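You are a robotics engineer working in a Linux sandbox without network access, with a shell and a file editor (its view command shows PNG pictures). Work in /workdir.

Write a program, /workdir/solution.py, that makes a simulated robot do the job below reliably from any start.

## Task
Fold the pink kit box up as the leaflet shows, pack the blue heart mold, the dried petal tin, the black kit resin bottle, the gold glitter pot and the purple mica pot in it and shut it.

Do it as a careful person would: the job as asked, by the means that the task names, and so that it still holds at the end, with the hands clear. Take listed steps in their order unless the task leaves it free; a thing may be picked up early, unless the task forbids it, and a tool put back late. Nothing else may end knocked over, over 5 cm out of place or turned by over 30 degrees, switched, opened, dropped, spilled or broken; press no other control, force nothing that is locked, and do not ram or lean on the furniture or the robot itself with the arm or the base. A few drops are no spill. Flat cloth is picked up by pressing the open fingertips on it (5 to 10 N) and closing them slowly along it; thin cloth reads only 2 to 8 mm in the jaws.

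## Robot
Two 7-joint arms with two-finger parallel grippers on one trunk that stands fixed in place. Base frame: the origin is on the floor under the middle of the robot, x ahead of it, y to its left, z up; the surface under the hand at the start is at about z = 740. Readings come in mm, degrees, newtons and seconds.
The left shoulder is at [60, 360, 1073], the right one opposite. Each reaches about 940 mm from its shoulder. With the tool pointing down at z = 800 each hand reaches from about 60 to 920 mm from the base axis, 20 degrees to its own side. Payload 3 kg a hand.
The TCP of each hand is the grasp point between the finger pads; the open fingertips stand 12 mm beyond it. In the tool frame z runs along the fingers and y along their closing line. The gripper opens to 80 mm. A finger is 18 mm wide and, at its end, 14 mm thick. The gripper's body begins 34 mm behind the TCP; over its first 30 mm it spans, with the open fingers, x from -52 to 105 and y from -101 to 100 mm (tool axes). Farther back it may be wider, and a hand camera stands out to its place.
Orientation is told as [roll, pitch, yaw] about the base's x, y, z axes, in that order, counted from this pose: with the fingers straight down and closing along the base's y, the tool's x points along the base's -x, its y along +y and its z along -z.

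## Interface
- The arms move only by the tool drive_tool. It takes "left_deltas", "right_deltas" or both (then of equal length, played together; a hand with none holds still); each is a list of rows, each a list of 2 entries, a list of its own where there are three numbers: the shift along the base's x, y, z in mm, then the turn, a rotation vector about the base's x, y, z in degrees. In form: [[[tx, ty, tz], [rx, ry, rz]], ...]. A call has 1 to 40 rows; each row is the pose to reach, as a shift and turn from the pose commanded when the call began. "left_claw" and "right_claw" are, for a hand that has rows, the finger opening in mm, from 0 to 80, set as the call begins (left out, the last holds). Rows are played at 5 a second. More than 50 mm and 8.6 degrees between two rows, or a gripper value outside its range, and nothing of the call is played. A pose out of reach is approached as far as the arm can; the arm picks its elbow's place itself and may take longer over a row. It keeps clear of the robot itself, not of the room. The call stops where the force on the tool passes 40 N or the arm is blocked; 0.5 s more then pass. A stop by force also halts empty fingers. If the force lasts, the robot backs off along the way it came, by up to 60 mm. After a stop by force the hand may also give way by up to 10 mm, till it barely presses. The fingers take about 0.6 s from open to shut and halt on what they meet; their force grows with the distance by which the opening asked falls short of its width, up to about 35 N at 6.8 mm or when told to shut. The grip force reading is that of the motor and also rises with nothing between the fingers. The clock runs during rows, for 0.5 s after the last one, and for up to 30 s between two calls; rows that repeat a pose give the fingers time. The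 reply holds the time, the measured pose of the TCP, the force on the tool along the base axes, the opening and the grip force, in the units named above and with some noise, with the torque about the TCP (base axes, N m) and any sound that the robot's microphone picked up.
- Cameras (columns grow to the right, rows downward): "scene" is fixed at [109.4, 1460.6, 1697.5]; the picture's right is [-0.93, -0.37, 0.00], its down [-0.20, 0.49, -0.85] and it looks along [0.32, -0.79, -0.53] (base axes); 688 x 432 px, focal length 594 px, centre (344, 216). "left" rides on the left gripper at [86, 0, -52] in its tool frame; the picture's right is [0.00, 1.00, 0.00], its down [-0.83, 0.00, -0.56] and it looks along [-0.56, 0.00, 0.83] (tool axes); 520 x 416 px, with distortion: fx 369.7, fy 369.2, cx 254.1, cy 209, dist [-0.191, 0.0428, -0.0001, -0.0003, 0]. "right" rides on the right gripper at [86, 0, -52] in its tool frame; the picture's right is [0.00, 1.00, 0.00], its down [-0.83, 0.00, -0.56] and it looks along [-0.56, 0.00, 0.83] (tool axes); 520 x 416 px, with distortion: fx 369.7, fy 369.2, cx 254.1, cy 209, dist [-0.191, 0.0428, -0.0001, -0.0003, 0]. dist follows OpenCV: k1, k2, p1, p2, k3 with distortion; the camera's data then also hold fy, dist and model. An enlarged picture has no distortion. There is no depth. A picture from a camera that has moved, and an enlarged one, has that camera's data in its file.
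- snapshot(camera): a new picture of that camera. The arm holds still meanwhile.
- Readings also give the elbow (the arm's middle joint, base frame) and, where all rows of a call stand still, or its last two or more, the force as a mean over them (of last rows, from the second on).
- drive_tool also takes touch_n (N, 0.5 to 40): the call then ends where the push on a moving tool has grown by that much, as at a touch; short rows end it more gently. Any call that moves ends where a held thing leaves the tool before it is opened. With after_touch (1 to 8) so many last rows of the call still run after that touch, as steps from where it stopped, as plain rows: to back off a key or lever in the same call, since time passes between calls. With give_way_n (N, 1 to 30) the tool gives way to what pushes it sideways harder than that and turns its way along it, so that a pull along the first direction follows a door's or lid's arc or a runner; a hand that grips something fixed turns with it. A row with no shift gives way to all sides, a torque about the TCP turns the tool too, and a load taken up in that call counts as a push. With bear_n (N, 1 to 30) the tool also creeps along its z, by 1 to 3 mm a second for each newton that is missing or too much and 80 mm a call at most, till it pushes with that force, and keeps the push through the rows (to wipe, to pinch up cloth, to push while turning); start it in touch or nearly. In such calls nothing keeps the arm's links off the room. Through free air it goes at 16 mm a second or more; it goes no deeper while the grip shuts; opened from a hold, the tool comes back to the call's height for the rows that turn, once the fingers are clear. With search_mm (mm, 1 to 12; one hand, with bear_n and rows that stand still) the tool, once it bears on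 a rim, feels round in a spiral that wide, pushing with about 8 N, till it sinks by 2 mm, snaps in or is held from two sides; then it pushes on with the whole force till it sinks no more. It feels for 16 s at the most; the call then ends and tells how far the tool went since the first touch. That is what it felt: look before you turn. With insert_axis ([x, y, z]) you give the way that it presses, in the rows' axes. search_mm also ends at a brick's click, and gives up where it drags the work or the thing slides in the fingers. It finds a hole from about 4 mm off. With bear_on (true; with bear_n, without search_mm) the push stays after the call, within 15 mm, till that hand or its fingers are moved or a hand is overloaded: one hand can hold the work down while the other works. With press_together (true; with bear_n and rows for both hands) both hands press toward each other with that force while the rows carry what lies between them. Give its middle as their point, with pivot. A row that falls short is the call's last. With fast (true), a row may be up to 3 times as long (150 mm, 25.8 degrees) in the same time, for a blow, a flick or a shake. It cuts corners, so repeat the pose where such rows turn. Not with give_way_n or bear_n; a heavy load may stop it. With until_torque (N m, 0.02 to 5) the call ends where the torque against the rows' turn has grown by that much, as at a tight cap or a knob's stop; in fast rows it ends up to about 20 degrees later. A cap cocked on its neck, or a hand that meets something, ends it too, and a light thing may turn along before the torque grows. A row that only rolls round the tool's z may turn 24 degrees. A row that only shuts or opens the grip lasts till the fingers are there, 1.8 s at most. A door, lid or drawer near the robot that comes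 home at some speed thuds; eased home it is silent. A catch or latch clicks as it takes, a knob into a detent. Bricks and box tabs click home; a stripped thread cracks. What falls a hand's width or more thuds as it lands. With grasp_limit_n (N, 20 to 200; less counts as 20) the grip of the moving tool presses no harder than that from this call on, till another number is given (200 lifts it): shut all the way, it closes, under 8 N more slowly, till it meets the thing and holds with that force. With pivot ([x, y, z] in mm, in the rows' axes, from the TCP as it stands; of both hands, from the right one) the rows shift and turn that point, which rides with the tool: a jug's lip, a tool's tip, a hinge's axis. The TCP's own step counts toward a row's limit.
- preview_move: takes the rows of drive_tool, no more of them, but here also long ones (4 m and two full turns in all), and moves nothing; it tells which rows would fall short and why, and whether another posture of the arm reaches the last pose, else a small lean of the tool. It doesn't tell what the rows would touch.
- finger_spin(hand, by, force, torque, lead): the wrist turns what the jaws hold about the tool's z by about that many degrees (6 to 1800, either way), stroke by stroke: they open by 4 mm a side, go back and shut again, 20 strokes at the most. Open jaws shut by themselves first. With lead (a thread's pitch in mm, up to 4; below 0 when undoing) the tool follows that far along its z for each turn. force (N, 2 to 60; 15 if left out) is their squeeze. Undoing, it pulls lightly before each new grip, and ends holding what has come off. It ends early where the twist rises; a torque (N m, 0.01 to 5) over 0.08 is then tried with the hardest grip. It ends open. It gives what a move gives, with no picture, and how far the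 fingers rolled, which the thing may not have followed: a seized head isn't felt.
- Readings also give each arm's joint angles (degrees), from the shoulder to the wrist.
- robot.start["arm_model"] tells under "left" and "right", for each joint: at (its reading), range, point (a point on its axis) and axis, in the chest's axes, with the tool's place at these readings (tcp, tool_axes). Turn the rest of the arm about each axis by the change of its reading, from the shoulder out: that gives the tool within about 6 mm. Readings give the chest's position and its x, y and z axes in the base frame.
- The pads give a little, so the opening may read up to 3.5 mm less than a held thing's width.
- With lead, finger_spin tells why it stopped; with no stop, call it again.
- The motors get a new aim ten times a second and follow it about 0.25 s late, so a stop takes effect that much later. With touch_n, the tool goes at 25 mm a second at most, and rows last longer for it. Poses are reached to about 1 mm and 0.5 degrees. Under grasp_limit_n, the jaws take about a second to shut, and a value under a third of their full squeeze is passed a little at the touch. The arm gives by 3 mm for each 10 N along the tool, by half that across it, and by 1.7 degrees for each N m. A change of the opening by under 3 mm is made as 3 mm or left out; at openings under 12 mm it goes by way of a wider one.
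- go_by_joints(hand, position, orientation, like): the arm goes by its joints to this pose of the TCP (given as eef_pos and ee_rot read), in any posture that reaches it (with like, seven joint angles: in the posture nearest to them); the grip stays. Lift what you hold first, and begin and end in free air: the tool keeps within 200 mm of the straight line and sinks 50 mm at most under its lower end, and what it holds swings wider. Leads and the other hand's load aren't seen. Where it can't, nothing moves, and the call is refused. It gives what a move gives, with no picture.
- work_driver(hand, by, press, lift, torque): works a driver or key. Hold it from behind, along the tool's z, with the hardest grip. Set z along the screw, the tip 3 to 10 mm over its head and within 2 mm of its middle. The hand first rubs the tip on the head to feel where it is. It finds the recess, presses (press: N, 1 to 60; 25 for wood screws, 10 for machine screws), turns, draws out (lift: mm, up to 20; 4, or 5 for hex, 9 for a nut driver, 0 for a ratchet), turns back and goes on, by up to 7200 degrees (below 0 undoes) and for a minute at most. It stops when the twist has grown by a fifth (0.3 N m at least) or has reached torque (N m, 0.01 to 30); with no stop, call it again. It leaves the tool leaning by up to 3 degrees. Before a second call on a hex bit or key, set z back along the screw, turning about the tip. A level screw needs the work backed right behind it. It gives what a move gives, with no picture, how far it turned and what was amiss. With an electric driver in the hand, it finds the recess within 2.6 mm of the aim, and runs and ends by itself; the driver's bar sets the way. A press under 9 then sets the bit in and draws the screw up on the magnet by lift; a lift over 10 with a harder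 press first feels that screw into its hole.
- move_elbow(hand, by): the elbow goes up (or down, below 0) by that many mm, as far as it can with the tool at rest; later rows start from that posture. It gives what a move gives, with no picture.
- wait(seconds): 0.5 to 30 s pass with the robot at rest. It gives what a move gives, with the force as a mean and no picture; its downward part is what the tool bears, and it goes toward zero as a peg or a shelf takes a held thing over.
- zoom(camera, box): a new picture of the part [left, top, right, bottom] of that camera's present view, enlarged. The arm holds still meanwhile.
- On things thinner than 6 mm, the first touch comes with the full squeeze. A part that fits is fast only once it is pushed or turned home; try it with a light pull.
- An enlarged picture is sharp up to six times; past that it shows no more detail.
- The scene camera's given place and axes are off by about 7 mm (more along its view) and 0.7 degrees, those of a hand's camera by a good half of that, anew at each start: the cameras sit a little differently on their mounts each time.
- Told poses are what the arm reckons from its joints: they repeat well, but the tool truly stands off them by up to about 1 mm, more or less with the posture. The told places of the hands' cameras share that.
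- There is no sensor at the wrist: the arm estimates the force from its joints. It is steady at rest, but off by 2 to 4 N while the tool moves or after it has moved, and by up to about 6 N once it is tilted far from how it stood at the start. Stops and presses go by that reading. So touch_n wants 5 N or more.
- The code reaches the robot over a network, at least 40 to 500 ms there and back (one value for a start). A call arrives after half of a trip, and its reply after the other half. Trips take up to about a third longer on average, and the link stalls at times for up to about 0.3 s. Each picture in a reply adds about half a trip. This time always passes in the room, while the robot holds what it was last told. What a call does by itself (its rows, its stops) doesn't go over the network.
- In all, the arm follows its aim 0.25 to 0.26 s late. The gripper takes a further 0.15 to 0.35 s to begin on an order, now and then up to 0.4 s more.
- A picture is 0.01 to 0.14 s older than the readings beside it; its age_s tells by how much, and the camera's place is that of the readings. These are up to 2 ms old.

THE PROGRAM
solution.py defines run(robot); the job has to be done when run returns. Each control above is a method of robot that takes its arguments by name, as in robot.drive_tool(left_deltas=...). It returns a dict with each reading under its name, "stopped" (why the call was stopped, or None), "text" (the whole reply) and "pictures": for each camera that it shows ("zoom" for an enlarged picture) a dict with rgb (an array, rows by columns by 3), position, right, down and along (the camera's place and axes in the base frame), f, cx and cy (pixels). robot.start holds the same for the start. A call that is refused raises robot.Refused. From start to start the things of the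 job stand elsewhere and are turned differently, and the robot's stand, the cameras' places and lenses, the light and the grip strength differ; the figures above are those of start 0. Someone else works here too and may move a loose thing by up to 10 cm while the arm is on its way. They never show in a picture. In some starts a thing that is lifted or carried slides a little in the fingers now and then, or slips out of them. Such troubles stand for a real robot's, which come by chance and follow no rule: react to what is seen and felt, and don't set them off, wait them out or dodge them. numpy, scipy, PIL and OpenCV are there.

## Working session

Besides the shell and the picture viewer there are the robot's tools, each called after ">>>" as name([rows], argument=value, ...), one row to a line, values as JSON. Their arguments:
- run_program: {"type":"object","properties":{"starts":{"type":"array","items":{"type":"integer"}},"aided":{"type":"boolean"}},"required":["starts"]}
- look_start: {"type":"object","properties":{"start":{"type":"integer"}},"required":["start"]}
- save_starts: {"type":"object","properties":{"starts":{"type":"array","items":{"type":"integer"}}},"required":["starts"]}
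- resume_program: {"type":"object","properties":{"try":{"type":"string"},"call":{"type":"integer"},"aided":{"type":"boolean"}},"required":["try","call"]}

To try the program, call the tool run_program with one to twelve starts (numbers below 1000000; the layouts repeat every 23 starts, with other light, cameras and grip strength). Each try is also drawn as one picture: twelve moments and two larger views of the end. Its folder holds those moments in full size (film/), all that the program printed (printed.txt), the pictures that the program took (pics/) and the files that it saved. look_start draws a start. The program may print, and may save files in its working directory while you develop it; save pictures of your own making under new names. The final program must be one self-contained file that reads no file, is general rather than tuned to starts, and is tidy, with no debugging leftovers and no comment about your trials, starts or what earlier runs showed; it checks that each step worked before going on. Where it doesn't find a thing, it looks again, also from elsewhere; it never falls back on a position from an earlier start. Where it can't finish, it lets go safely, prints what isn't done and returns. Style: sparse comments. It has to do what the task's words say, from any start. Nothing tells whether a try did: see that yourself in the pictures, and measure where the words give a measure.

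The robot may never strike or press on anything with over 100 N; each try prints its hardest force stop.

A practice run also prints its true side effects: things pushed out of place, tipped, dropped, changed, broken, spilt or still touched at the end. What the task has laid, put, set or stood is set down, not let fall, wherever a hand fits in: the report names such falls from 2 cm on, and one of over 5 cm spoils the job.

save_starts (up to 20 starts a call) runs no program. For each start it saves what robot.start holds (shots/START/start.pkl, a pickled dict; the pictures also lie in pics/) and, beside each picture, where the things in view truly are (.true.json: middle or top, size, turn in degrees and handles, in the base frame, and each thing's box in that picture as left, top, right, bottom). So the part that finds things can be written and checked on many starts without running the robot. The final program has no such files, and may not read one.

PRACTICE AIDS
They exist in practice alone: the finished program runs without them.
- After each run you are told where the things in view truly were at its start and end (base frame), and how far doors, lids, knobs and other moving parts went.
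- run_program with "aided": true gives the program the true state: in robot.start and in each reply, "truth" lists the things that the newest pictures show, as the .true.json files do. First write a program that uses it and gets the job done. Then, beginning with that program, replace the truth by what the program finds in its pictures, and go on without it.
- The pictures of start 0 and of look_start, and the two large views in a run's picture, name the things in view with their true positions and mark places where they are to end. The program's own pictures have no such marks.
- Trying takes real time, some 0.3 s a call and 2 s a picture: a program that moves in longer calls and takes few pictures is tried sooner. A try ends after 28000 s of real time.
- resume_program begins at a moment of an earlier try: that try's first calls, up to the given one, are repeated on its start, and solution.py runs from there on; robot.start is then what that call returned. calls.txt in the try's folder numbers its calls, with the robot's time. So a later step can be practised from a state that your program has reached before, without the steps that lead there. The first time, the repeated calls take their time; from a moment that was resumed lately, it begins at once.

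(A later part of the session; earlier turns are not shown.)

```bash
cd /workdir; cat src/c_goods.py src/c_eyes.py
```

```text
def rectangle(length, width, middle=0):
    return middle + vec(1, -1, -1, 1) * length / 2 + 1j * vec(1, 1, -1, -1) * width / 2


class Good:
    """A thing to pack. Its x runs along its length and the fingers close along its y; `slot` is its x, y and
    yaw in the box. `marks` are outlines on its top, as complex corners, each with a weight: above 0 where the
    inside is brighter, below 0 where it is darker, 0 where it may be either."""

    def __init__(self, name, size, slot, marks, colour=None):
        self.name, self.slot, self.colour = name, slot, colour
        self.length, self.width, self.height = size
        self.marks = []
        for corners, weight in marks:
            for a, b in zip(corners, np.roll(corners, -1)):
                count = max(1, int(abs(b - a) / 4))
                self.marks += [(a + (b - a) * (k + 0.5) / count, 1j * (b - a) / abs(b - a), weight) for k in range(count)]

    def grasp_turns(self):
        return range(0, 360, 15 if self.colour else 90 if self.length == self.width else 180)

    def rim(self, frame):
        if self.colour:
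            return np.array([frame.point(cos(a) * self.width / 2, sin(a) * self.width / 2) for a in range(0, 360, 30)])
        return np.array([frame.point(x * self.length / 2, y * self.width / 2) for x in (-1, 0, 1) for y in (-1, 0, 1)])

    def distance(self, frame, points):
        """Level distance of points from the good when it stands at that frame."""
        radius = self.width / 2 if self.colour else 3
        over = abs(frame.local(points)[..., :2]) - vec(self.length, self.width) / 2 + radius
        return np.linalg.norm(np.maximum(over, 0), axis=-1) + np.minimum(over.max(-1), 0) - radius


HEART = np.array([6, 10.5 + 5j, 9.5 + 12j, 3 + 16j, -5 + 13j, -18, -5 - 13j, 3 - 16j, 9.5 - 12j, 10.5 - 5j])
POT = [(rectangle(13, 27), 2), (18.9 * np.exp(2j * np.pi * np.arange(20) / 20), 0)]
GOODS = [
    Good('blue heart mold', (48, 48, 18), (33, -31, 90), [(rectangle(47, 47), 1.5), (HEART, 0)]),
    Good('dried petal tin', (62, 40, 18), (32, 38, 90), [(rectangle(25, 29), 0), (rectangle(61, 39.5), 0)]),
    Good('black kit resin bottle', (72, 30, 20), (-35, 3, 0), [(rectangle(32, 22, -8.5), 1), (rectangle(19, 14.5, 24), 1)]),
    Good('gold glitter pot', (40, 40, 22), (-36, 48, 90), POT, 'gold'),
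    Good('purple mica pot', (40, 40, 22), (-36, -42, 90), POT, 'purple')]
TWIN = {GOODS[3]: GOODS[4], GOODS[4]: GOODS[3]}


def match(picture, good, centre, reach, cell, yaws):
    """Scores the good's marks at the places round `centre`, level with it: places, best yaws, scores."""
    count, margin = int(reach / cell), int(42 / cell)
    line = np.arange(-count - margin, count + margin + 1) * cell
    places = centre + np.stack(np.meshgrid(line, line, [0]), -1)[:, :, 0]
    at = picture.project(places)
    light = np.log(picture.read(cv2.GaussianBlur(picture.rgb, (0, 0), 0.2 + cell / 3), at) + 20)
    down, across = np.gradient(cv2.GaussianBlur(light, (0, 0), 0.8 / cell), cell, axis=(0, 1))
    slopes = ((across + 1j * down) * picture.shows(at)[..., None]).astype(np.complex64)
    bluer = 1.7 * slopes[..., 2] - 0.7 * slopes[..., 0]
    slope = bluer / np.sqrt(abs(bluer) ** 2 + 0.03 ** 2)
    either = (slopes ** 2).mean(2) / ((abs(slopes) ** 2).mean(2) + 0.02 ** 2)
    size = 2 * count + 1
    scores = np.zeros((len(yaws), size, size), np.float32)
    for score, spin in zip(scores, np.exp(1j * np.radians(yaws))):
        for point, inward, weight in good.marks:
            i, j = margin + round((point * spin).imag / cell), margin + round((point * spin).real / cell)
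            way = np.conj(inward * spin)
            image, factor = (slope, way * weight) if weight else (either, way ** 2)
            score += (image[i:i + size, j:j + size] * complex(factor)).real
    total = sum(abs(weight) or 1 for _, _, weight in good.marks)
    return places[margin:-margin, margin:-margin], yaws[scores.argmax(0)], scores.max(0) / total


def side_colour(picture, good, top):
    """From -1 to 1, whether a pot's side shows the good's own colour or the other pot's."""
    toward = picture.camera()[0] - top
    angles = np.degrees(np.arctan2(toward[1], toward[0])) + np.arange(-50, 51, 10)
    side = [top + vec(18 * cos(a), 18 * sin(a), -depth) for a in angles for depth in (12, 16, 20)]
    red, green, blue = picture.read(picture.rgb, picture.project(np.array(side))).T + 5
    share = np.mean((blue < 0.5 * green) & (red < 1.7 * green)) - np.mean((blue > 1.35 * green) & (blue > red))
    return np.clip(3 * share * (1 if good.colour == 'gold' else -1), -1, 1)


def spot_goods(picture, centre, reach, goods=GOODS):
    """The goods that the picture shows within reach of `centre`, taken to stand level with it.
    Gives for each its score and the frame of its foot."""
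    sightings = []
    for good in goods:
        places, yaws, scores = match(picture, good, centre + Z * good.height, reach, 2, np.arange(0, 360, 6))
        for _ in range(5):
            best = np.unravel_index(scores.argmax(), scores.shape)
            near, turned, fine = match(picture, good, places[best], 3, 0.5, yaws[best] + np.arange(-6, 7))
            k = np.unravel_index(fine.argmax(), fine.shape)
            doubt = 0
            if good.colour:
                colour = side_colour(picture, good, near[k])
                doubt = 0.25 - 0.2 * (colour if TWIN[good] in goods else abs(colour))
            sightings.append((fine[k] - doubt, good, Frame(near[k] - Z * good.height, turned[k])))
            scores[np.linalg.norm(places - places[best], axis=-1) < 14] = 0
    found = {}
    for score, good, frame in sorted(sightings, key=lambda sighting: -sighting[0]):
        if score > 0.62 and good not in found and all(g.distance(f, frame.origin) > 8 for g, (_, f) in found.items()):
            found[good] = score, frame
    return found


CAMERA, SIGHT = vec(86, 0, -52), unit(vec(-0.56, 0, 0.83))
BOARD, FLOOR = 8.0, 3.0  # thickness of the goods' board and of the box's floor


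def view(target, yaw, distance, pitch=0):
    """The tool pose whose camera looks at the target from that distance."""
    axes = turn(Z, yaw) @ turn(Y, pitch) @ TOOL_DOWN
    return target - axes @ (SIGHT * distance + CAMERA), axes


def box_views(centre, distance):
    """Two views that stand apart along x as well as y, so that no edge is ambiguous in both."""
    return {'left': view(centre + vec(30, 95, 0), -85, distance), 'right': view(centre - Y * 95, 30, distance)}


class Eyes:
    """Keeps track of the box and the goods with the hand cameras."""

    def __init__(self, robot, arms):
        self.robot, self.arms, self.card = robot, arms, Card()
        self.mounts = {hand: np.zeros(6) for hand in HANDS}
        self.state, self.loose, self.goods = None, list(self.card.index), {}

    @property
    def box(self):
        return Frame((*self.state[:2], TABLE), self.state[2])

    def angle(self, name):
        return self.state[self.card.index[name]]

    def fix(self, folds):
        """Takes these hinges to be locked at the given folds."""
        for name, angle in folds.items():
            self.state[self.card.index[name]] = angle
        self.loose = [name for name in self.loose if name not in folds]

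    def picture(self, hand):
        return Picture(self.robot.snapshot(camera=hand)['pictures'][hand], self.mounts[hand])

    def shoot(self, views):
        self.arms.withdraw(views)
        return [self.picture(hand) for hand in views]

    def find_blank(self):
        """Searches the table for the flat blank, and calibrates the camera mounts on it."""
        for x, y in (650, 180), (650, 180), (680, 0), (720, 300):
            centre = vec(x, y, TABLE)
            pictures = self.shoot({h: view(centre + Y * 110 * SIGN[h], -20 * SIGN[h], 480) for h in HANDS})
            fit = Fit(self.card, pictures, np.r_[x, y, np.zeros(1 + len(self.card.index))])
            fit.search_place(170, 55, 7)
            fit.search_place(16, 4, 2)
            fit.refine(mounts=self.mounts.values(), scales=(4, 2, 2))
            if fit.quality() > 0.5:
                centre = vec(*fit.state[:2], TABLE)
                pictures += self.shoot({'left': view(centre + vec(20, 190, 0), 0, 300),
                                        'right': view(centre - Y * 100, 100, 300)})
                pictures += self.shoot(box_views(centre, 320))
                fit.refine(mounts=self.mounts.values(), scales=(4, 2, 2, 1, 1))
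                if all(Fit(self.card, [picture], fit.state).quality() > 0.45 for picture in pictures):
                    self.state = fit.state
                    return
            for mount in self.mounts.values():
                mount[:] = 0
        raise GiveUp('finding the flat box')

    def track(self, y=0, folds=None, place=None, distance=320):
        """Measures the box anew, round the line y of its frame. `folds` and `place` are what the last step
        should have brought about; they are weighed against its having changed nothing."""
        folds, hoped = folds or {}, self.state.copy()
        hoped[[self.card.index[name] for name in folds]] = list(folds.values())
        if place:
            hoped[:3] = *place.origin[:2], place.yaw
        for distance, search in (distance, (20, 5, 4)), (460, (130, 35, 7)), (520, (200, 50, 7)):
            pictures = self.shoot(box_views(Frame((*hoped[:2], TABLE), hoped[2]).point(0, y), distance))
            fits = [Fit(self.card, pictures, state) for state in (hoped, self.state)]
            for fit in fits:
                fit.search_place(*search)
                fit.refine(scales=(4, 4, 2))
                fit.settle(folds, self.loose)
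            fit = max(fits, key=lambda fit: fit.score(fit.state, 2))
            if fit.quality() > 0.55:
                self.state = fit.state
                return
        raise GiveUp('finding the box')

    def lid_gap(self):
        """The angle by which the lid stands ajar: where the print on it agrees between the two cameras."""
        pictures = self.shoot(box_views(self.box.origin, 420))
        face = np.stack(np.meshgrid(np.arange(-70, 71), np.arange(160, 291), [-1.5]), -1)[:, :, 0]
        state, back, lid = self.state.copy(), self.card.index['back'], self.card.index['lid']

        def agreement(gap):
            state[[back, lid]] = 90, 90 - gap
            rotation, shift = (part[lid - 2] for part in self.card.place(state))
            prints = [p.read(p.rgb[..., 1], p.project(face @ rotation.T + shift)) for p in pictures]
            a, b = (np.tanh((cv2.GaussianBlur(p, (0, 0), 1.5) - cv2.GaussianBlur(p, (0, 0), 6)) / 8) for p in prints)
            return (cv2.matchTemplate(a, b[4:-4, 4:-4], cv2.TM_CCOEFF_NORMED) - 0.03 * np.hypot(*np.mgrid[-4:5, -4:5])).max()

        best, gap = max((agreement(gap), gap) for gap in np.arange(-4, 25, 0.5))
        return gap if best > 0.35 else 90

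    def inside(self, point):
        return (abs(self.box.local(point)[:2]) < 90).all()

    def level(self, picture, good, frame):
        """The height of what the good stands on: the box's floor, the grey board or the brown table."""
        if self.inside(frame.origin):
            return TABLE + FLOOR
        ring = (good.rim(frame) - frame.origin) * 1.25
        before = frame.origin + ring[ring @ (picture.camera()[0] - frame.origin) > 0]
        red, _, blue = picture.read(picture.rgb, picture.project(before)).T
        return TABLE + BOARD if np.percentile(red / (blue + 1), 30) < 1.45 else TABLE

    def spot(self, picture, centre, reach, among=GOODS):
        seen = spot_goods(picture, centre, reach, among)
        for good, (score, frame) in list(seen.items()):
            level, eye = self.level(picture, good, frame), picture.camera()[0] - Z * good.height
            if level != centre[2]:
                foot = frame.origin + (frame.origin - eye) * (level - centre[2]) / (centre[2] - eye[2])
                seen[good] = spot_goods(picture, vec(*foot[:2], level), 6, [good]).get(good, seen[good])
        return seen

    def note(self, good, frame, sure):
        """Keeps a sighting. A pot's colour hardly shows from above, so a pot that is seen on the wrong side of
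        the box's walls is taken for the other one."""
        if good in TWIN and good in self.goods and self.inside(self.goods[good].origin) != self.inside(frame.origin):
            good = TWIN[good]
        if sure or good not in self.goods:
            self.goods[good] = frame

    def look_into_box(self):
        """Measures the box from the right hand and notes which goods lie in it."""
        for _ in range(2):
            picture, = self.shoot({'right': view(self.box.origin, self.box.yaw, 290, 12)})
            fit = Fit(self.card, [picture], self.state)
            fit.search_place(12, 4, 2)
            fit.refine()
            if fit.quality() > 0.55:
                self.state = fit.state
                break
            self.track()
        self.goods = {good: frame for good, frame in self.goods.items() if not self.inside(frame.origin)}
        for good, (score, frame) in spot_goods(picture, self.box.point(0, 0, FLOOR), 90).items():
            if self.inside(frame.origin):
                self.note(good, frame, score > 0.7)

    def search(self, good, first=0):
        """Scans the table until it sees the good; returns whether it did."""
        spots = [(680, -150), (620, -270), (780, -200), (770, 10), (580, -110)]
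        for x, y in spots[first:] + spots[:first]:
            centre = vec(x, y, TABLE + BOARD)
            picture, = self.shoot({'right': view(centre, 0, 360, 15)})
            for other, (score, frame) in self.spot(picture, centre, 200).items():
                if not self.inside(frame.origin):
                    self.note(other, frame, score > 0.75)
            if good in self.goods:
                return True
        return False

    def look_at(self, good, reach, among=GOODS):
        """Measures the good anew from where the hand stands; returns whether it is still within that reach."""
        seen = self.spot(self.picture('right'), self.goods.pop(good).origin, reach, among)
        for other, (score, frame) in seen.items():
            if score > (0.68 if other is good else 0.8):
                self.note(other, frame, True)
        return good in self.goods
```

```bash
cd /workdir; cat src/d_job.py
```

```text
FOLDING_PLACE = Frame((595, 215, TABLE), -8)
PACKING_PLACE = Frame((598, 82, TABLE), -9)


class Grasp(namedtuple('Grasp', 'frame offset opening')):
    """The fingers at a good that stands at `frame`, `offset` along it from its middle."""

    def pose(self, height):
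        return self.frame.pose(self.offset, 0, height)


class Job:
    def __init__(self, robot):
        self.arms = Arms(robot)
        self.eyes = Eyes(robot, self.arms)
        self.angle = self.eyes.angle
        self.attempt, self.gap, self.blocked, self.faults = 0, 90, [], []

    @property
    def box(self):
        return self.eyes.box

    def feel_table(self, hand, edge, out):
        """Sets the fingertips down beside the card; returns how much higher than reckoned the table is."""
        arms = self.arms
        rise = arms.land(hand, edge(out, 3))
        if rise is None:
            # The fingers are beyond the table's edge, so the top of the card has to tell its height.
            arms.go({hand: [edge(out, 42), edge(-32, 42), edge(-32, 18)]}, step=20, hold=0)
            rise = (arms.land(hand, edge(-32, 6)) or 0) + 0.3
            arms.go({hand: [edge(-32, 42), edge(out, 42), edge(out, 16)]}, step=20, hold=0)
            arms.go({hand: edge(out, 3 + rise)}, step=3, hold=2)
        return rise

    def crease(self, hand, edge, length, start, top):
        """Lifts a panel by its cut edge and folds it over to `top`, while the other hand pins the card.
        edge(r, z) is the pose with the fingers' leading lower edge r outside the hinge, z above the table."""
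        arms = self.arms
        floor = 3 + (self.feel_table(hand, edge, length + 7) if start < 35 else 0)
        pressed = length - 7.5 - 1.5 * self.attempt
        arms.pin(OTHER[hand], 25)

        def follow(points, **options):
            arms.go({hand: [edge(r, z + floor) for r, z in points]}, **options)

        def arc(radius, angles):
            return [((radius - a / 15) * cos(a), (radius - a / 15) * sin(a)) for a in angles]

        def behind(angles):
            return [((length - 6) * cos(a) + 1.5 * sin(a) - 3, 1.5 + (length - 6) * sin(a) - 1.5 * cos(a))
                    for a in angles]

        # The edge creeps off the fingertips as it rises, so a second pass takes it from below.
        path = []
        if start < 10:
            follow(arc(pressed, (0, 0, 0, 0, 3, 10, 20, 30, 40)), step=4, hold=0)
            path = [(length + 8, 22), (length + 8, 6)]
        if start < 35:
            path += [(length + 4, 2), (pressed - 2, 2)] + arc(pressed - 2, (3, 8, 18, 33))
        path += arc(length - 9.5, (55,)) + arc(length - 6, (78,))
        follow(path + behind(a for a in (90, 105, 120, 135, 145, 155, 165, 175) if a <= top), step=4)
        if top > 160:
            arms.bear(hand, 14)
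        follow(behind(a for a in (160, 140, 120, 100) if a < top) + [(10, length + 15)], step=12, hold=0)

    def raise_side(self, side, hand):
        box, k, start = self.box, SIGN[hand], self.angle(('side', side))

        def edge(r, z):
            return box.pose(side * (91.5 + FINGER + r), 58 * k, z, -90 * k, 0, 15 * k)

        self.arms.reach({hand: edge(60, 14 if start < 35 else 40),
                         OTHER[hand]: box.pose(-12 * side, -60 * k, 12, 0, 0, -15 * k)}, dict.fromkeys(HANDS, 0))
        self.crease(hand, edge, 52, start, 175)

    def slide_by_side(self, hand, goal):
        arms, box, k = self.arms, self.box, SIGN[hand]

        def wall(frame, x):
            return frame.pose(x, 58 * k, 30, -90 * k, 0, 15 * k)

        arms.go({OTHER[hand]: moved(arms.aim[OTHER[hand]], Y * -90 * k)}, hold=0)
        arms.reach({hand: wall(box, -91.5 - 40 * cos(self.angle(('side', -1))))}, {hand: 50})
        arms.go({hand: wall(box, -91.5)}, {hand: 0}, step=2, hold=3)
        arms.go({hand: wall(goal, -91.5)}, step=8, swing=2)
        arms.grip(hand, 40)

    def fold_ear(self, side, hand):
        arms, box, k, gap = self.arms, self.box, SIGN[hand], 56

        def pad(x, y, z):
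            return box.pose(side * (x + gap / 2), k * y, z, -90 * k, 0, 15 * k)

        arms.reach({hand: pad(150, 120, 13), OTHER[hand]: box.pose(0, -102 * k, 12, 0, 0, -15 * k)},
                   {hand: gap, OTHER[hand]: 0})
        arms.pin(OTHER[hand], 16)
        # Pushed low and far from its hinge, the ear does not tip the side wall over.
        sweep = [pad(91.5 - 47 * sin(a), 92 + 47 * cos(a), 12) for a in (-40, -20, 0, 20, 40, 60, 80)]
        arms.go({hand: sweep + [pad(46, 84, 16), pad(50, 68, 20), pad(53, 56, 21)]}, step=9)
        # The outer finger backs the side wall while the inner one presses the ear against it.
        # A back ear must stay past square, or it rides on the back wall and blocks it.
        squeezed = 9 if hand == 'left' else 19
        arms.go({hand: pad(93.5 - (squeezed + gap) / 2, 56, 21)}, {hand: squeezed}, step=8, hold=3)
        arms.go({hand: [pad(50, 56, 21), pad(50, 80, 22), pad(50, 90, 40), pad(50, 95, 70)]}, {hand: gap},
                step=12, hold=0)

    def reach_front(self, pose, width):
        self.arms.reach({'left': self.box.pose(-21, 55, 14, -31, 3, 14), 'right': pose}, {'left': 0, 'right': width})

    def crease_inner_wall(self):
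        arms, box, deeper = self.arms, self.box, 1.5 * self.attempt

        def edge(r, z, lean=0):
            return box.pose(20, -139.5 - r, z, 0, 0, -lean, FINGER)

        def behind(a, lean, r=46):
            return edge(r * cos(a) + 1.5 * sin(a) - 3, 1.5 + r * sin(a) - 1.5 * cos(a), lean)

        self.reach_front(edge(66.5, 13), 0)
        floor = arms.land('right', edge(64.5, 0)) or 0
        arms.pin('left')
        rise = [(50.5, 0)] * 4 + [(50.5, 2), (50, 10), (48.5, 20), (44.5, 30), (37.5, 38), (25.5, 42), (10.5, 45)]
        arms.go({'right': [edge(r - deeper, z + floor) for r, z in rise]}, step=3, hold=0)
        arms.go({'right': [behind(90, 5), behind(110, 10), behind(130, 14), behind(145, 15)]}, step=4, hold=2)
        arms.go({'right': [behind(120, 12, 50), behind(100, 10, 55), edge(10.5, 70, 10)]}, step=12, hold=0)

    def roll_front(self):
        arms, box, start = self.arms, self.box, self.angle('front')

        def pinch(a):
            lean = 10 - a / 5
            return box.pose(20, -86.5 - 53 * cos(a) - 33 * sin(lean), 1.5 + 53 * sin(a) + 33 * cos(lean), 0, 0, -lean)

        def pad(out, z, lean, width):
            return box.pose(20, -86.5 - out, z, 0, 0, -lean, -width / 2)

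        def push(a):
            return pad(44 * cos(a), 1.5 + 44 * sin(a), 38, 80)

        if start > 80:
            arms.reach({'right': box.pose(20, -77, 15)}, {'right': 44})
            return self.latch()
        arms.clicks = 0
        if start < 18:
            self.reach_front(pinch(0), 60)
            arms.pin('left')
            arms.grip('right', 0)
            arms.go({'right': [pinch(a) for a in (15, 30, 40, 50)]}, step=5)
        else:
            self.reach_front(pad(80, 60, 10, 80), 80)
            arms.pin('left')
        arms.go({'right': [pad(80, 60, 10, 80), pad(75, 25, 38, 80), pad(62, 13, 38, 80)]}, {'right': 80}, step=12)
        # The outer finger raises the front wall, no further than upright, where it would lever the ears;
        # the inner one rolls the inner wall down.
        arms.go({'right': [pad(44, 13, 38, 80)] + [push(a) for a in (25, 40, 55, 70, 80, 85)]},
                step=4, swing=3, hold=2)
        for stage in (3.5, 45, 38, 42), (3.5, 33, 35, 42), (3, 26, 28, 36), (2.5, 22, 20, 30), (2, 20, 15, 24):
            arms.go({'right': pad(*stage)}, {'right': stage[3]}, step=8, swing=3, hold=2)
        arms.lift('left')
        arms.go({'left': moved(arms.aim['left'], vec(0, 90, 20))}, hold=0)
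        arms.go({'right': pad(2, 14, 0, 24)}, step=3, swing=3, hold=0)
        self.latch()

    def latch(self):
        """Squeezes the double wall. Rocking walks the tabs over the floor; letting go while pushing down
        sets them in their slots, with a click each."""
        arms, box = self.arms, self.box
        for push in 0, 20, 28, 28, 28, 28:
            arms.go({'right': box.pose(20, -79, 15)}, {'right': 0}, step=3, hold=2)
            for _ in range(3):
                if arms.width('right') < 10.5:
                    break
                arms.go({'right': [box.pose(20, -80, 15, 0, 0, lean) for lean in (8, -8, -8, 3)]}, swing=3)
            arms.go({'right': box.pose(20, -82, 10, 0, 0, 3)}, step=1.5, hold=2)
            if push:
                arms.bear('right', push)
                arms.grip('right', 15, bear_n=push, insert_axis=[0, 0, -1])
            else:
                arms.grip('right', 15)
            if arms.clicks >= 2:
                break
        arms.grip('right', 70)

    def slide_by_front(self, goal):
        arms = self.arms
        arms.reach({'right': self.box.pose(20, -83, 20)}, {'right': 40})
        arms.grip('right', 0)
        arms.go({'right': goal.pose(20, -83, 20)}, step=10, swing=2)
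        arms.grip('right', 40)

    def crease_on_lid(self, edge, length, start, top):
        self.arms.reach({'left': edge(length + 8, 14 if start < 35 else 36),
                         'right': self.box.pose(0, 178, 14, 90, 0, -20)}, dict.fromkeys(HANDS, 0))
        self.crease('left', edge, length, start, top)

    def crease_wing(self, side):
        box = self.box
        self.crease_on_lid(lambda r, z: box.pose(side * (87 + FINGER + r), 258, z, -90, 0, 17),
                           44, self.angle(('wing', side)), 175)

    def crease_flap(self):
        """The flap keeps much of its spring: that is what holds the lid shut."""
        box = self.box
        self.crease_on_lid(lambda r, z: box.pose(0, 309.5 + r, z - 2.5, -90), 44.5, self.angle('flap'), 105)

    def raise_back(self):
        arms, box = self.arms, self.box

        def flap(a, rise=0, out=0):
            lean = 25 - 0.72 * a
            return box.pose(0, 86.5 + 212 * cos(a) + 24 * sin(lean) + out, 1.5 + 212 * sin(a) + 24 * cos(lean) + rise,
                            0, 0, lean)

        arms.reach({'left': flap(0, 0, 5), 'right': box.pose(-25, -83, 33, 0, -27)}, {'left': 70, 'right': 40})
        arms.go({'left': flap(0)}, dict.fromkeys(HANDS, 0), step=3, hold=3)
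        # The empty box tips up at its rear; the arc rises with it, so that the lid stays taut and unbent.
        arc = [flap(a, min(26, a / 1.8)) for a in (10, 20, 30, 45, 60, 75, 85, 95, 95)]
        arms.go({'left': arc + [flap(80, 12), flap(65, 5), flap(52, 2)]}, step=12, swing=4)
        arms.go(claws={'left': 60, 'right': 40}, hold=3)
        arms.go({h: moved(arms.aim[h], Z * 60) for h in HANDS}, hold=0)

    def room(self, good, grasp):
        """How far the open fingers of that grasp stay from the other goods and the box's walls."""
        tips = np.array([grasp.frame.point(grasp.offset + x, side * (grasp.opening / 2 + y))
                         for x in (-9, 0, 9) for side in (-1, 1) for y in (0, FINGER)])
        x, y, _ = self.box.local(tips).T
        walls = abs(np.maximum(abs(x) - 91.5, abs(y) - 85)) - 12
        between_ears = (abs(x) < 20) & (y > 0)
        return min(walls[~between_ears].min(initial=99), self.spacing(good, tips))

    def spacing(self, good, points):
        others = [(other, frame) for other, frame in self.eyes.goods.items() if other is not good] + self.blocked
        return min((other.distance(frame, points).min() for other, frame in others), default=99)

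    def inset(self, good, frame):
        """How far the good lies inside the part of the box that the lid's wings and flap leave free."""
        x, y, _ = self.box.local(good.rim(frame)).T
        return min(80 - abs(x).max(), y.min() + 70, 80 - y.max())

    def packed(self, good):
        return good in self.eyes.goods and self.inset(good, self.eyes.goods[good]) > 0

    def grasp(self, good):
        """The grasp with which the fingers have most room to take the good."""
        place = self.eyes.goods[good]
        frames = [Frame(place.origin, wrap(place.yaw + angle - 40) + 40) for angle in good.grasp_turns()]
        offsets = [0] if good.colour else [offset for offset in (0, -10, 10, -20, 20) if abs(offset) <= good.width / 2]
        options = [Grasp(frame, offset, good.width + spare) for frame in frames if -65 < frame.yaw < 145
                   for offset in offsets for spare in (24, 14, 8)]
        return max(options, key=lambda grasp: min(self.room(good, grasp), 5) + grasp.opening / 10
                   - abs(grasp.frame.yaw) / 60 - abs(grasp.offset) / 7)

    def slot(self, good, offset):
        """The grasp at the good's own place in the box or, if something lies in the way, at the nearest free one."""
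        x, y, yaw = good.slot
        places = [(x + dx, y + dy) for dx in range(-120, 121, 4) for dy in range(-120, 121, 4)
                  if abs(x + dx) < 60 and abs(y + dy) < 60]
        best, most = None, -np.inf
        for place in sorted(places, key=lambda place: np.hypot(place[0] - x, place[1] - y)):
            for heading in yaw, 90 - yaw:
                frame = Frame(self.box.point(*place, FLOOR), self.box.yaw + heading)
                grasp = Grasp(frame, offset, good.width + 7)
                margin = min(self.inset(good, frame), self.spacing(good, good.rim(frame)), self.room(good, grasp) + 1)
                if margin > 3:
                    return grasp
                if margin > most:
                    best, most = grasp, margin
        return best

    def pick(self, good):
        """Returns the grasp with which the good is held, or None."""
        arms, eyes = self.arms, self.eyes
        for height, reach, among in (115, 120, GOODS), (max(42, TABLE + 66 - eyes.goods[good].origin[2]), 24, [good]):
            grasp = self.grasp(good)
            over = grasp.pose(height)
            arms.go({'right': [at_least(arms.aim['right'], over[0][2]), over]}, {'right': grasp.opening}, step=40, hold=2)
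            if not eyes.look_at(good, reach, among):
                return None
        grasp = self.grasp(good)
        if self.room(good, grasp) < -1 and not all(map(self.packed, GOODS[GOODS.index(good) + 1:])):
            raise GiveUp(f'packing the {good.name}, which is hemmed in')
        arms.go({'right': grasp.pose(30)}, {'right': grasp.opening}, step=12, hold=0)
        if not arms.go({'right': grasp.pose(8)}, step=5, touch_n=9):
            if abs(arms.grip('right', 0, grasp_limit_n=28) - good.width) < 5:
                return grasp
            arms.grip('right', grasp.opening)
        return None

    def set_down(self, good, grasp):
        """Carries the good there and lets it go if it stands at the right height. Returns whether the hand is empty."""
        arms, high = self.arms, TABLE + 92
        if not arms.go({'right': [at_least(arms.aim['right'], high), at_least(grasp.pose(8), high)]}, carrying=True):
            arms.go({'right': grasp.pose(5.5)}, step=4, touch_n=8, carrying=True)
        if arms.width('right') < good.width - 8:
            return True
        if arms.pose('right')[0][2] > grasp.pose(19)[0][2]:
            return False
        arms.grip('right', arms.width('right') + 8)
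        return True

    def pack(self, good):
        if good not in self.eyes.goods and not self.eyes.search(good, self.attempt % 5):
            return
        taken = self.pick(good)
        self.eyes.goods.pop(good, None)
        if taken:
            slot, empty = self.slot(good, taken.offset), False
            with suppress(Jam):
                empty = self.set_down(good, slot)
            if not empty:
                self.blocked += [(good, slot.frame)] * self.attempt
                if not self.set_down(good, taken):
                    self.let_go()

    def shut(self):
        arms, box = self.arms, self.box

        def on_lid(back, lid, along, lean, width=80):
            """The front finger on the lid's outer face, that far from its hinge."""
            total = back + lid
            off = 1.5 + FINGER * max(0, sin(total + lean))
            y = 86.5 + 53.2 * cos(back) + along * cos(total) + off * sin(total)
            z = 1.5 + 53.2 * sin(back) + along * sin(total) - off * cos(total)
            return box.pose(0, y, z, 0, 0, lean, -width / 2)

        def astride(gap):
            """The rear finger on the back wall, the front one on the lid."""
            leans = np.arange(0, 80, 0.1)
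            clear = np.minimum(*[(2 - span * cos(leans)) * sin(gap) + (span * sin(leans) - 12.7) * cos(gap)
                                 for span in (80, 80 + FINGER)])
            return box.pose(0, 88.5, 42, 0, 0, leans[np.argmax(clear > 1.5)], 40)

        def before(y, z, lean=40):
            return box.pose(0, y, z, 90, 0, -lean)

        if self.gap < 25:
            arms.reach({'left': astride(self.gap + 8)}, {'left': 80})
        else:
            back, lid = self.angle('back'), self.angle('lid')
            # Under a low lid the hand opens less, to keep its rear finger off the table.
            width = np.clip((on_lid(back, lid, 140, 50, 0)[0][2] - TABLE - 17) / sin(50) - FINGER, 0, 80)
            start = on_lid(back, lid, 140, 50, width)
            under = moved(start, box.axes @ vec(0, 60, 0))
            arms.go({'left': [at_least(moved(arms.aim['left'], Y * 60), TABLE + 230), at_least(under, TABLE + 230)]},
                    step=45, swing=8, hold=0)
            arms.reach({'left': under, 'right': before(-108, 35, 30)}, {'left': width, 'right': 0})
            # The back wall has to stand before the lid comes down, or the wings land on the ears. So the
            # finger draws the lid outward as it raises it, and then pushes it over from near its hinge.
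            arms.go({'left': [start, on_lid(45, 20, 140, 50, width)], 'right': before(-99, 35, 30)},
                    step=10, swing=4, hold=0)
            arms.go({'left': [on_lid(60, 22, 138, 50), on_lid(80, 26, 135, 48)]}, {'left': 80}, step=10, swing=4, hold=0)
            arms.go({'left': [on_lid(78, 28, 95, 44), on_lid(78, 28, 55, 42)]}, step=10, swing=4, hold=0)
            arms.go({'left': on_lid(86, 38, 58, 42)}, step=6, swing=3, hold=0)
            arms.go({'left': [on_lid(88, 47, 62, 46), astride(37)]}, step=5, swing=3)
            arms.go({'right': [before(-130, 60), before(-135, 105)]})
            arms.go({'left': [astride(28), astride(19)]}, step=6, swing=3)
            arms.go({'right': [before(-105, 98), before(-95, 87), before(-85, 78), before(-76, 72)]}, step=5, hold=2)
            arms.go({'left': astride(11)}, step=4, swing=2)
            arms.go({'right': [before(-100, 80), before(-150, 130)]}, step=15)
        arms.go({'left': [astride(5), astride(-1)]}, step=3, swing=2, hold=2)
        arms.go({'left': moved(astride(10), box.axes @ vec(0, 10, 10))}, step=20, hold=0)

    def check_lid(self):
        self.gap = self.eyes.lid_gap()
        if self.gap >= 25:
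            self.eyes.track(60, {'back': 35, 'lid': 35, 'flap': 54}, distance=380)

    def let_go(self):
        """Loosens what the hands grip or straddle, so that they can be lifted without it."""
        arms = self.arms
        claws = {hand: min(80, arms.width(hand) + 22) for hand in HANDS
                 if 11 < arms.width(hand) < 70 or arms.width(hand) > 1 and arms.last[hand + '_gripper_force'] > 5}
        if claws:
            arms.go(claws=claws, hold=3)

    def until(self, what, done, step, look, attempts=4, stops=3, prepare=None):
        """Repeats a step, with a look after it, until it is done. Tries that are stopped count apart."""
        attempt = stop = 0
        while not done():
            if attempt == attempts or stop == stops:
                raise GiveUp(what)
            if prepare:
                prepare()
            self.attempt = attempt
            try:
                step()
                attempt += 1
            except Jam as jam:
                print(f'Stopped while {what}: {jam}')
                stop += 1
                self.let_go()
            look()

    def slide(self, step, goal, y=0, slack=15):
        def there():
            return np.linalg.norm(self.box.origin - goal.origin) < slack and abs(self.box.yaw - goal.yaw) < slack / 3.5

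        self.until('moving the box', there, partial(step, goal), partial(self.eyes.track, y, place=goal))

    def fold(self, what, step, folds, done, prepare=None, y=0, distance=320):
        """Does a step that should leave the hinges at `folds`. `done` is a test, or the least fold of the first."""
        look = partial(self.eyes.track, y, folds, distance=distance)
        test = done if callable(done) else lambda: self.angle(next(iter(folds))) > done
        self.until(what, test, step, look, stops=9, prepare=prepare)

    def fold_side(self, side, hand, prepare=None):
        folds = {('side', side): 88, ('ear', side, -1): -38, ('ear', side, 1): -38}
        self.fold('raising a side wall', partial(self.raise_side, side, hand), folds, 76, prepare)

    def fold_tray(self):
        self.eyes.find_blank()
        first = 'left' if self.box.yaw < 5 else 'right'
        self.fold_side(-1, first)
        self.slide(partial(self.slide_by_side, first), FOLDING_PLACE)
        recentre = partial(self.slide, partial(self.slide_by_side, 'left'), FOLDING_PLACE, slack=28)
        self.fold_side(1, 'left', recentre)
        for hand, rest in ('left', 92), ('right', 82):
            for side in 1, -1:
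                self.fold('folding an ear in', partial(self.fold_ear, side, hand), {('ear', side, SIGN[hand]): rest},
                          rest - 9, recentre)
        self.fold('creasing the inner wall', self.crease_inner_wall, {'top': 66, 'inner': 7},
                  lambda: self.angle('top') + self.angle('inner') > 50, recentre, -30)
        rolled = {'front': 89.5, 'top': 83, 'inner': 96, ('ear', -1, -1): 90, ('ear', 1, -1): 90}
        try:
            self.fold('latching the inner wall', self.roll_front, rolled,
                      lambda: self.angle('front') > 80 and self.arms.clicks >= 2, recentre)
        except GiveUp as failure:
            if self.angle('front') < 80:
                raise
            self.faults.append(f'{failure}: it stands, but its tabs were not heard to click')
        self.eyes.fix({**rolled, ('side', -1): 89, ('side', 1): 89})

    def fold_lid(self):
        fold = partial(self.fold, prepare=partial(self.slide, self.slide_by_front, PACKING_PLACE, 130), y=130)
        for side in 1, -1:
            fold('folding a wing', partial(self.crease_wing, side), {('wing', side): 95}, 85)
        fold('folding the flap', self.crease_flap, {'flap': 57}, 38)
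        self.fold('raising the back wall', self.raise_back, {'back': 30, 'lid': 4, 'flap': 47},
                  lambda: self.angle('back') + self.angle('lid') > 12, y=60, distance=360)

    def pack_all(self):
        self.arms.withdraw({'left': self.box.pose(-60, 330, 230, 0, 0, 10)})
        for last_round in False, True:
            for good in GOODS:
                try:
                    self.until(f'packing the {good.name}', partial(self.packed, good), partial(self.pack, good),
                               self.eyes.look_into_box, 2 if last_round else 5)
                except GiveUp as failure:
                    self.faults += [str(failure)] * last_round

    def shut_up(self):
        self.eyes.track(60, distance=360)
        self.until('shutting the lid', lambda: self.gap < 3, self.shut, self.check_lid)


def run(robot):
    job = Job(robot)
    try:
        job.fold_tray()
        job.fold_lid()
        job.pack_all()
        job.shut_up()
    except (GiveUp, Jam) as failure:
        job.faults.append(f'{failure}, and all that follows it')
        with suppress(Jam):
            job.let_go()
            job.arms.lift(*HANDS, height=TABLE + 200)
    for fault in job.faults:
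        print('Not done:', fault)
```

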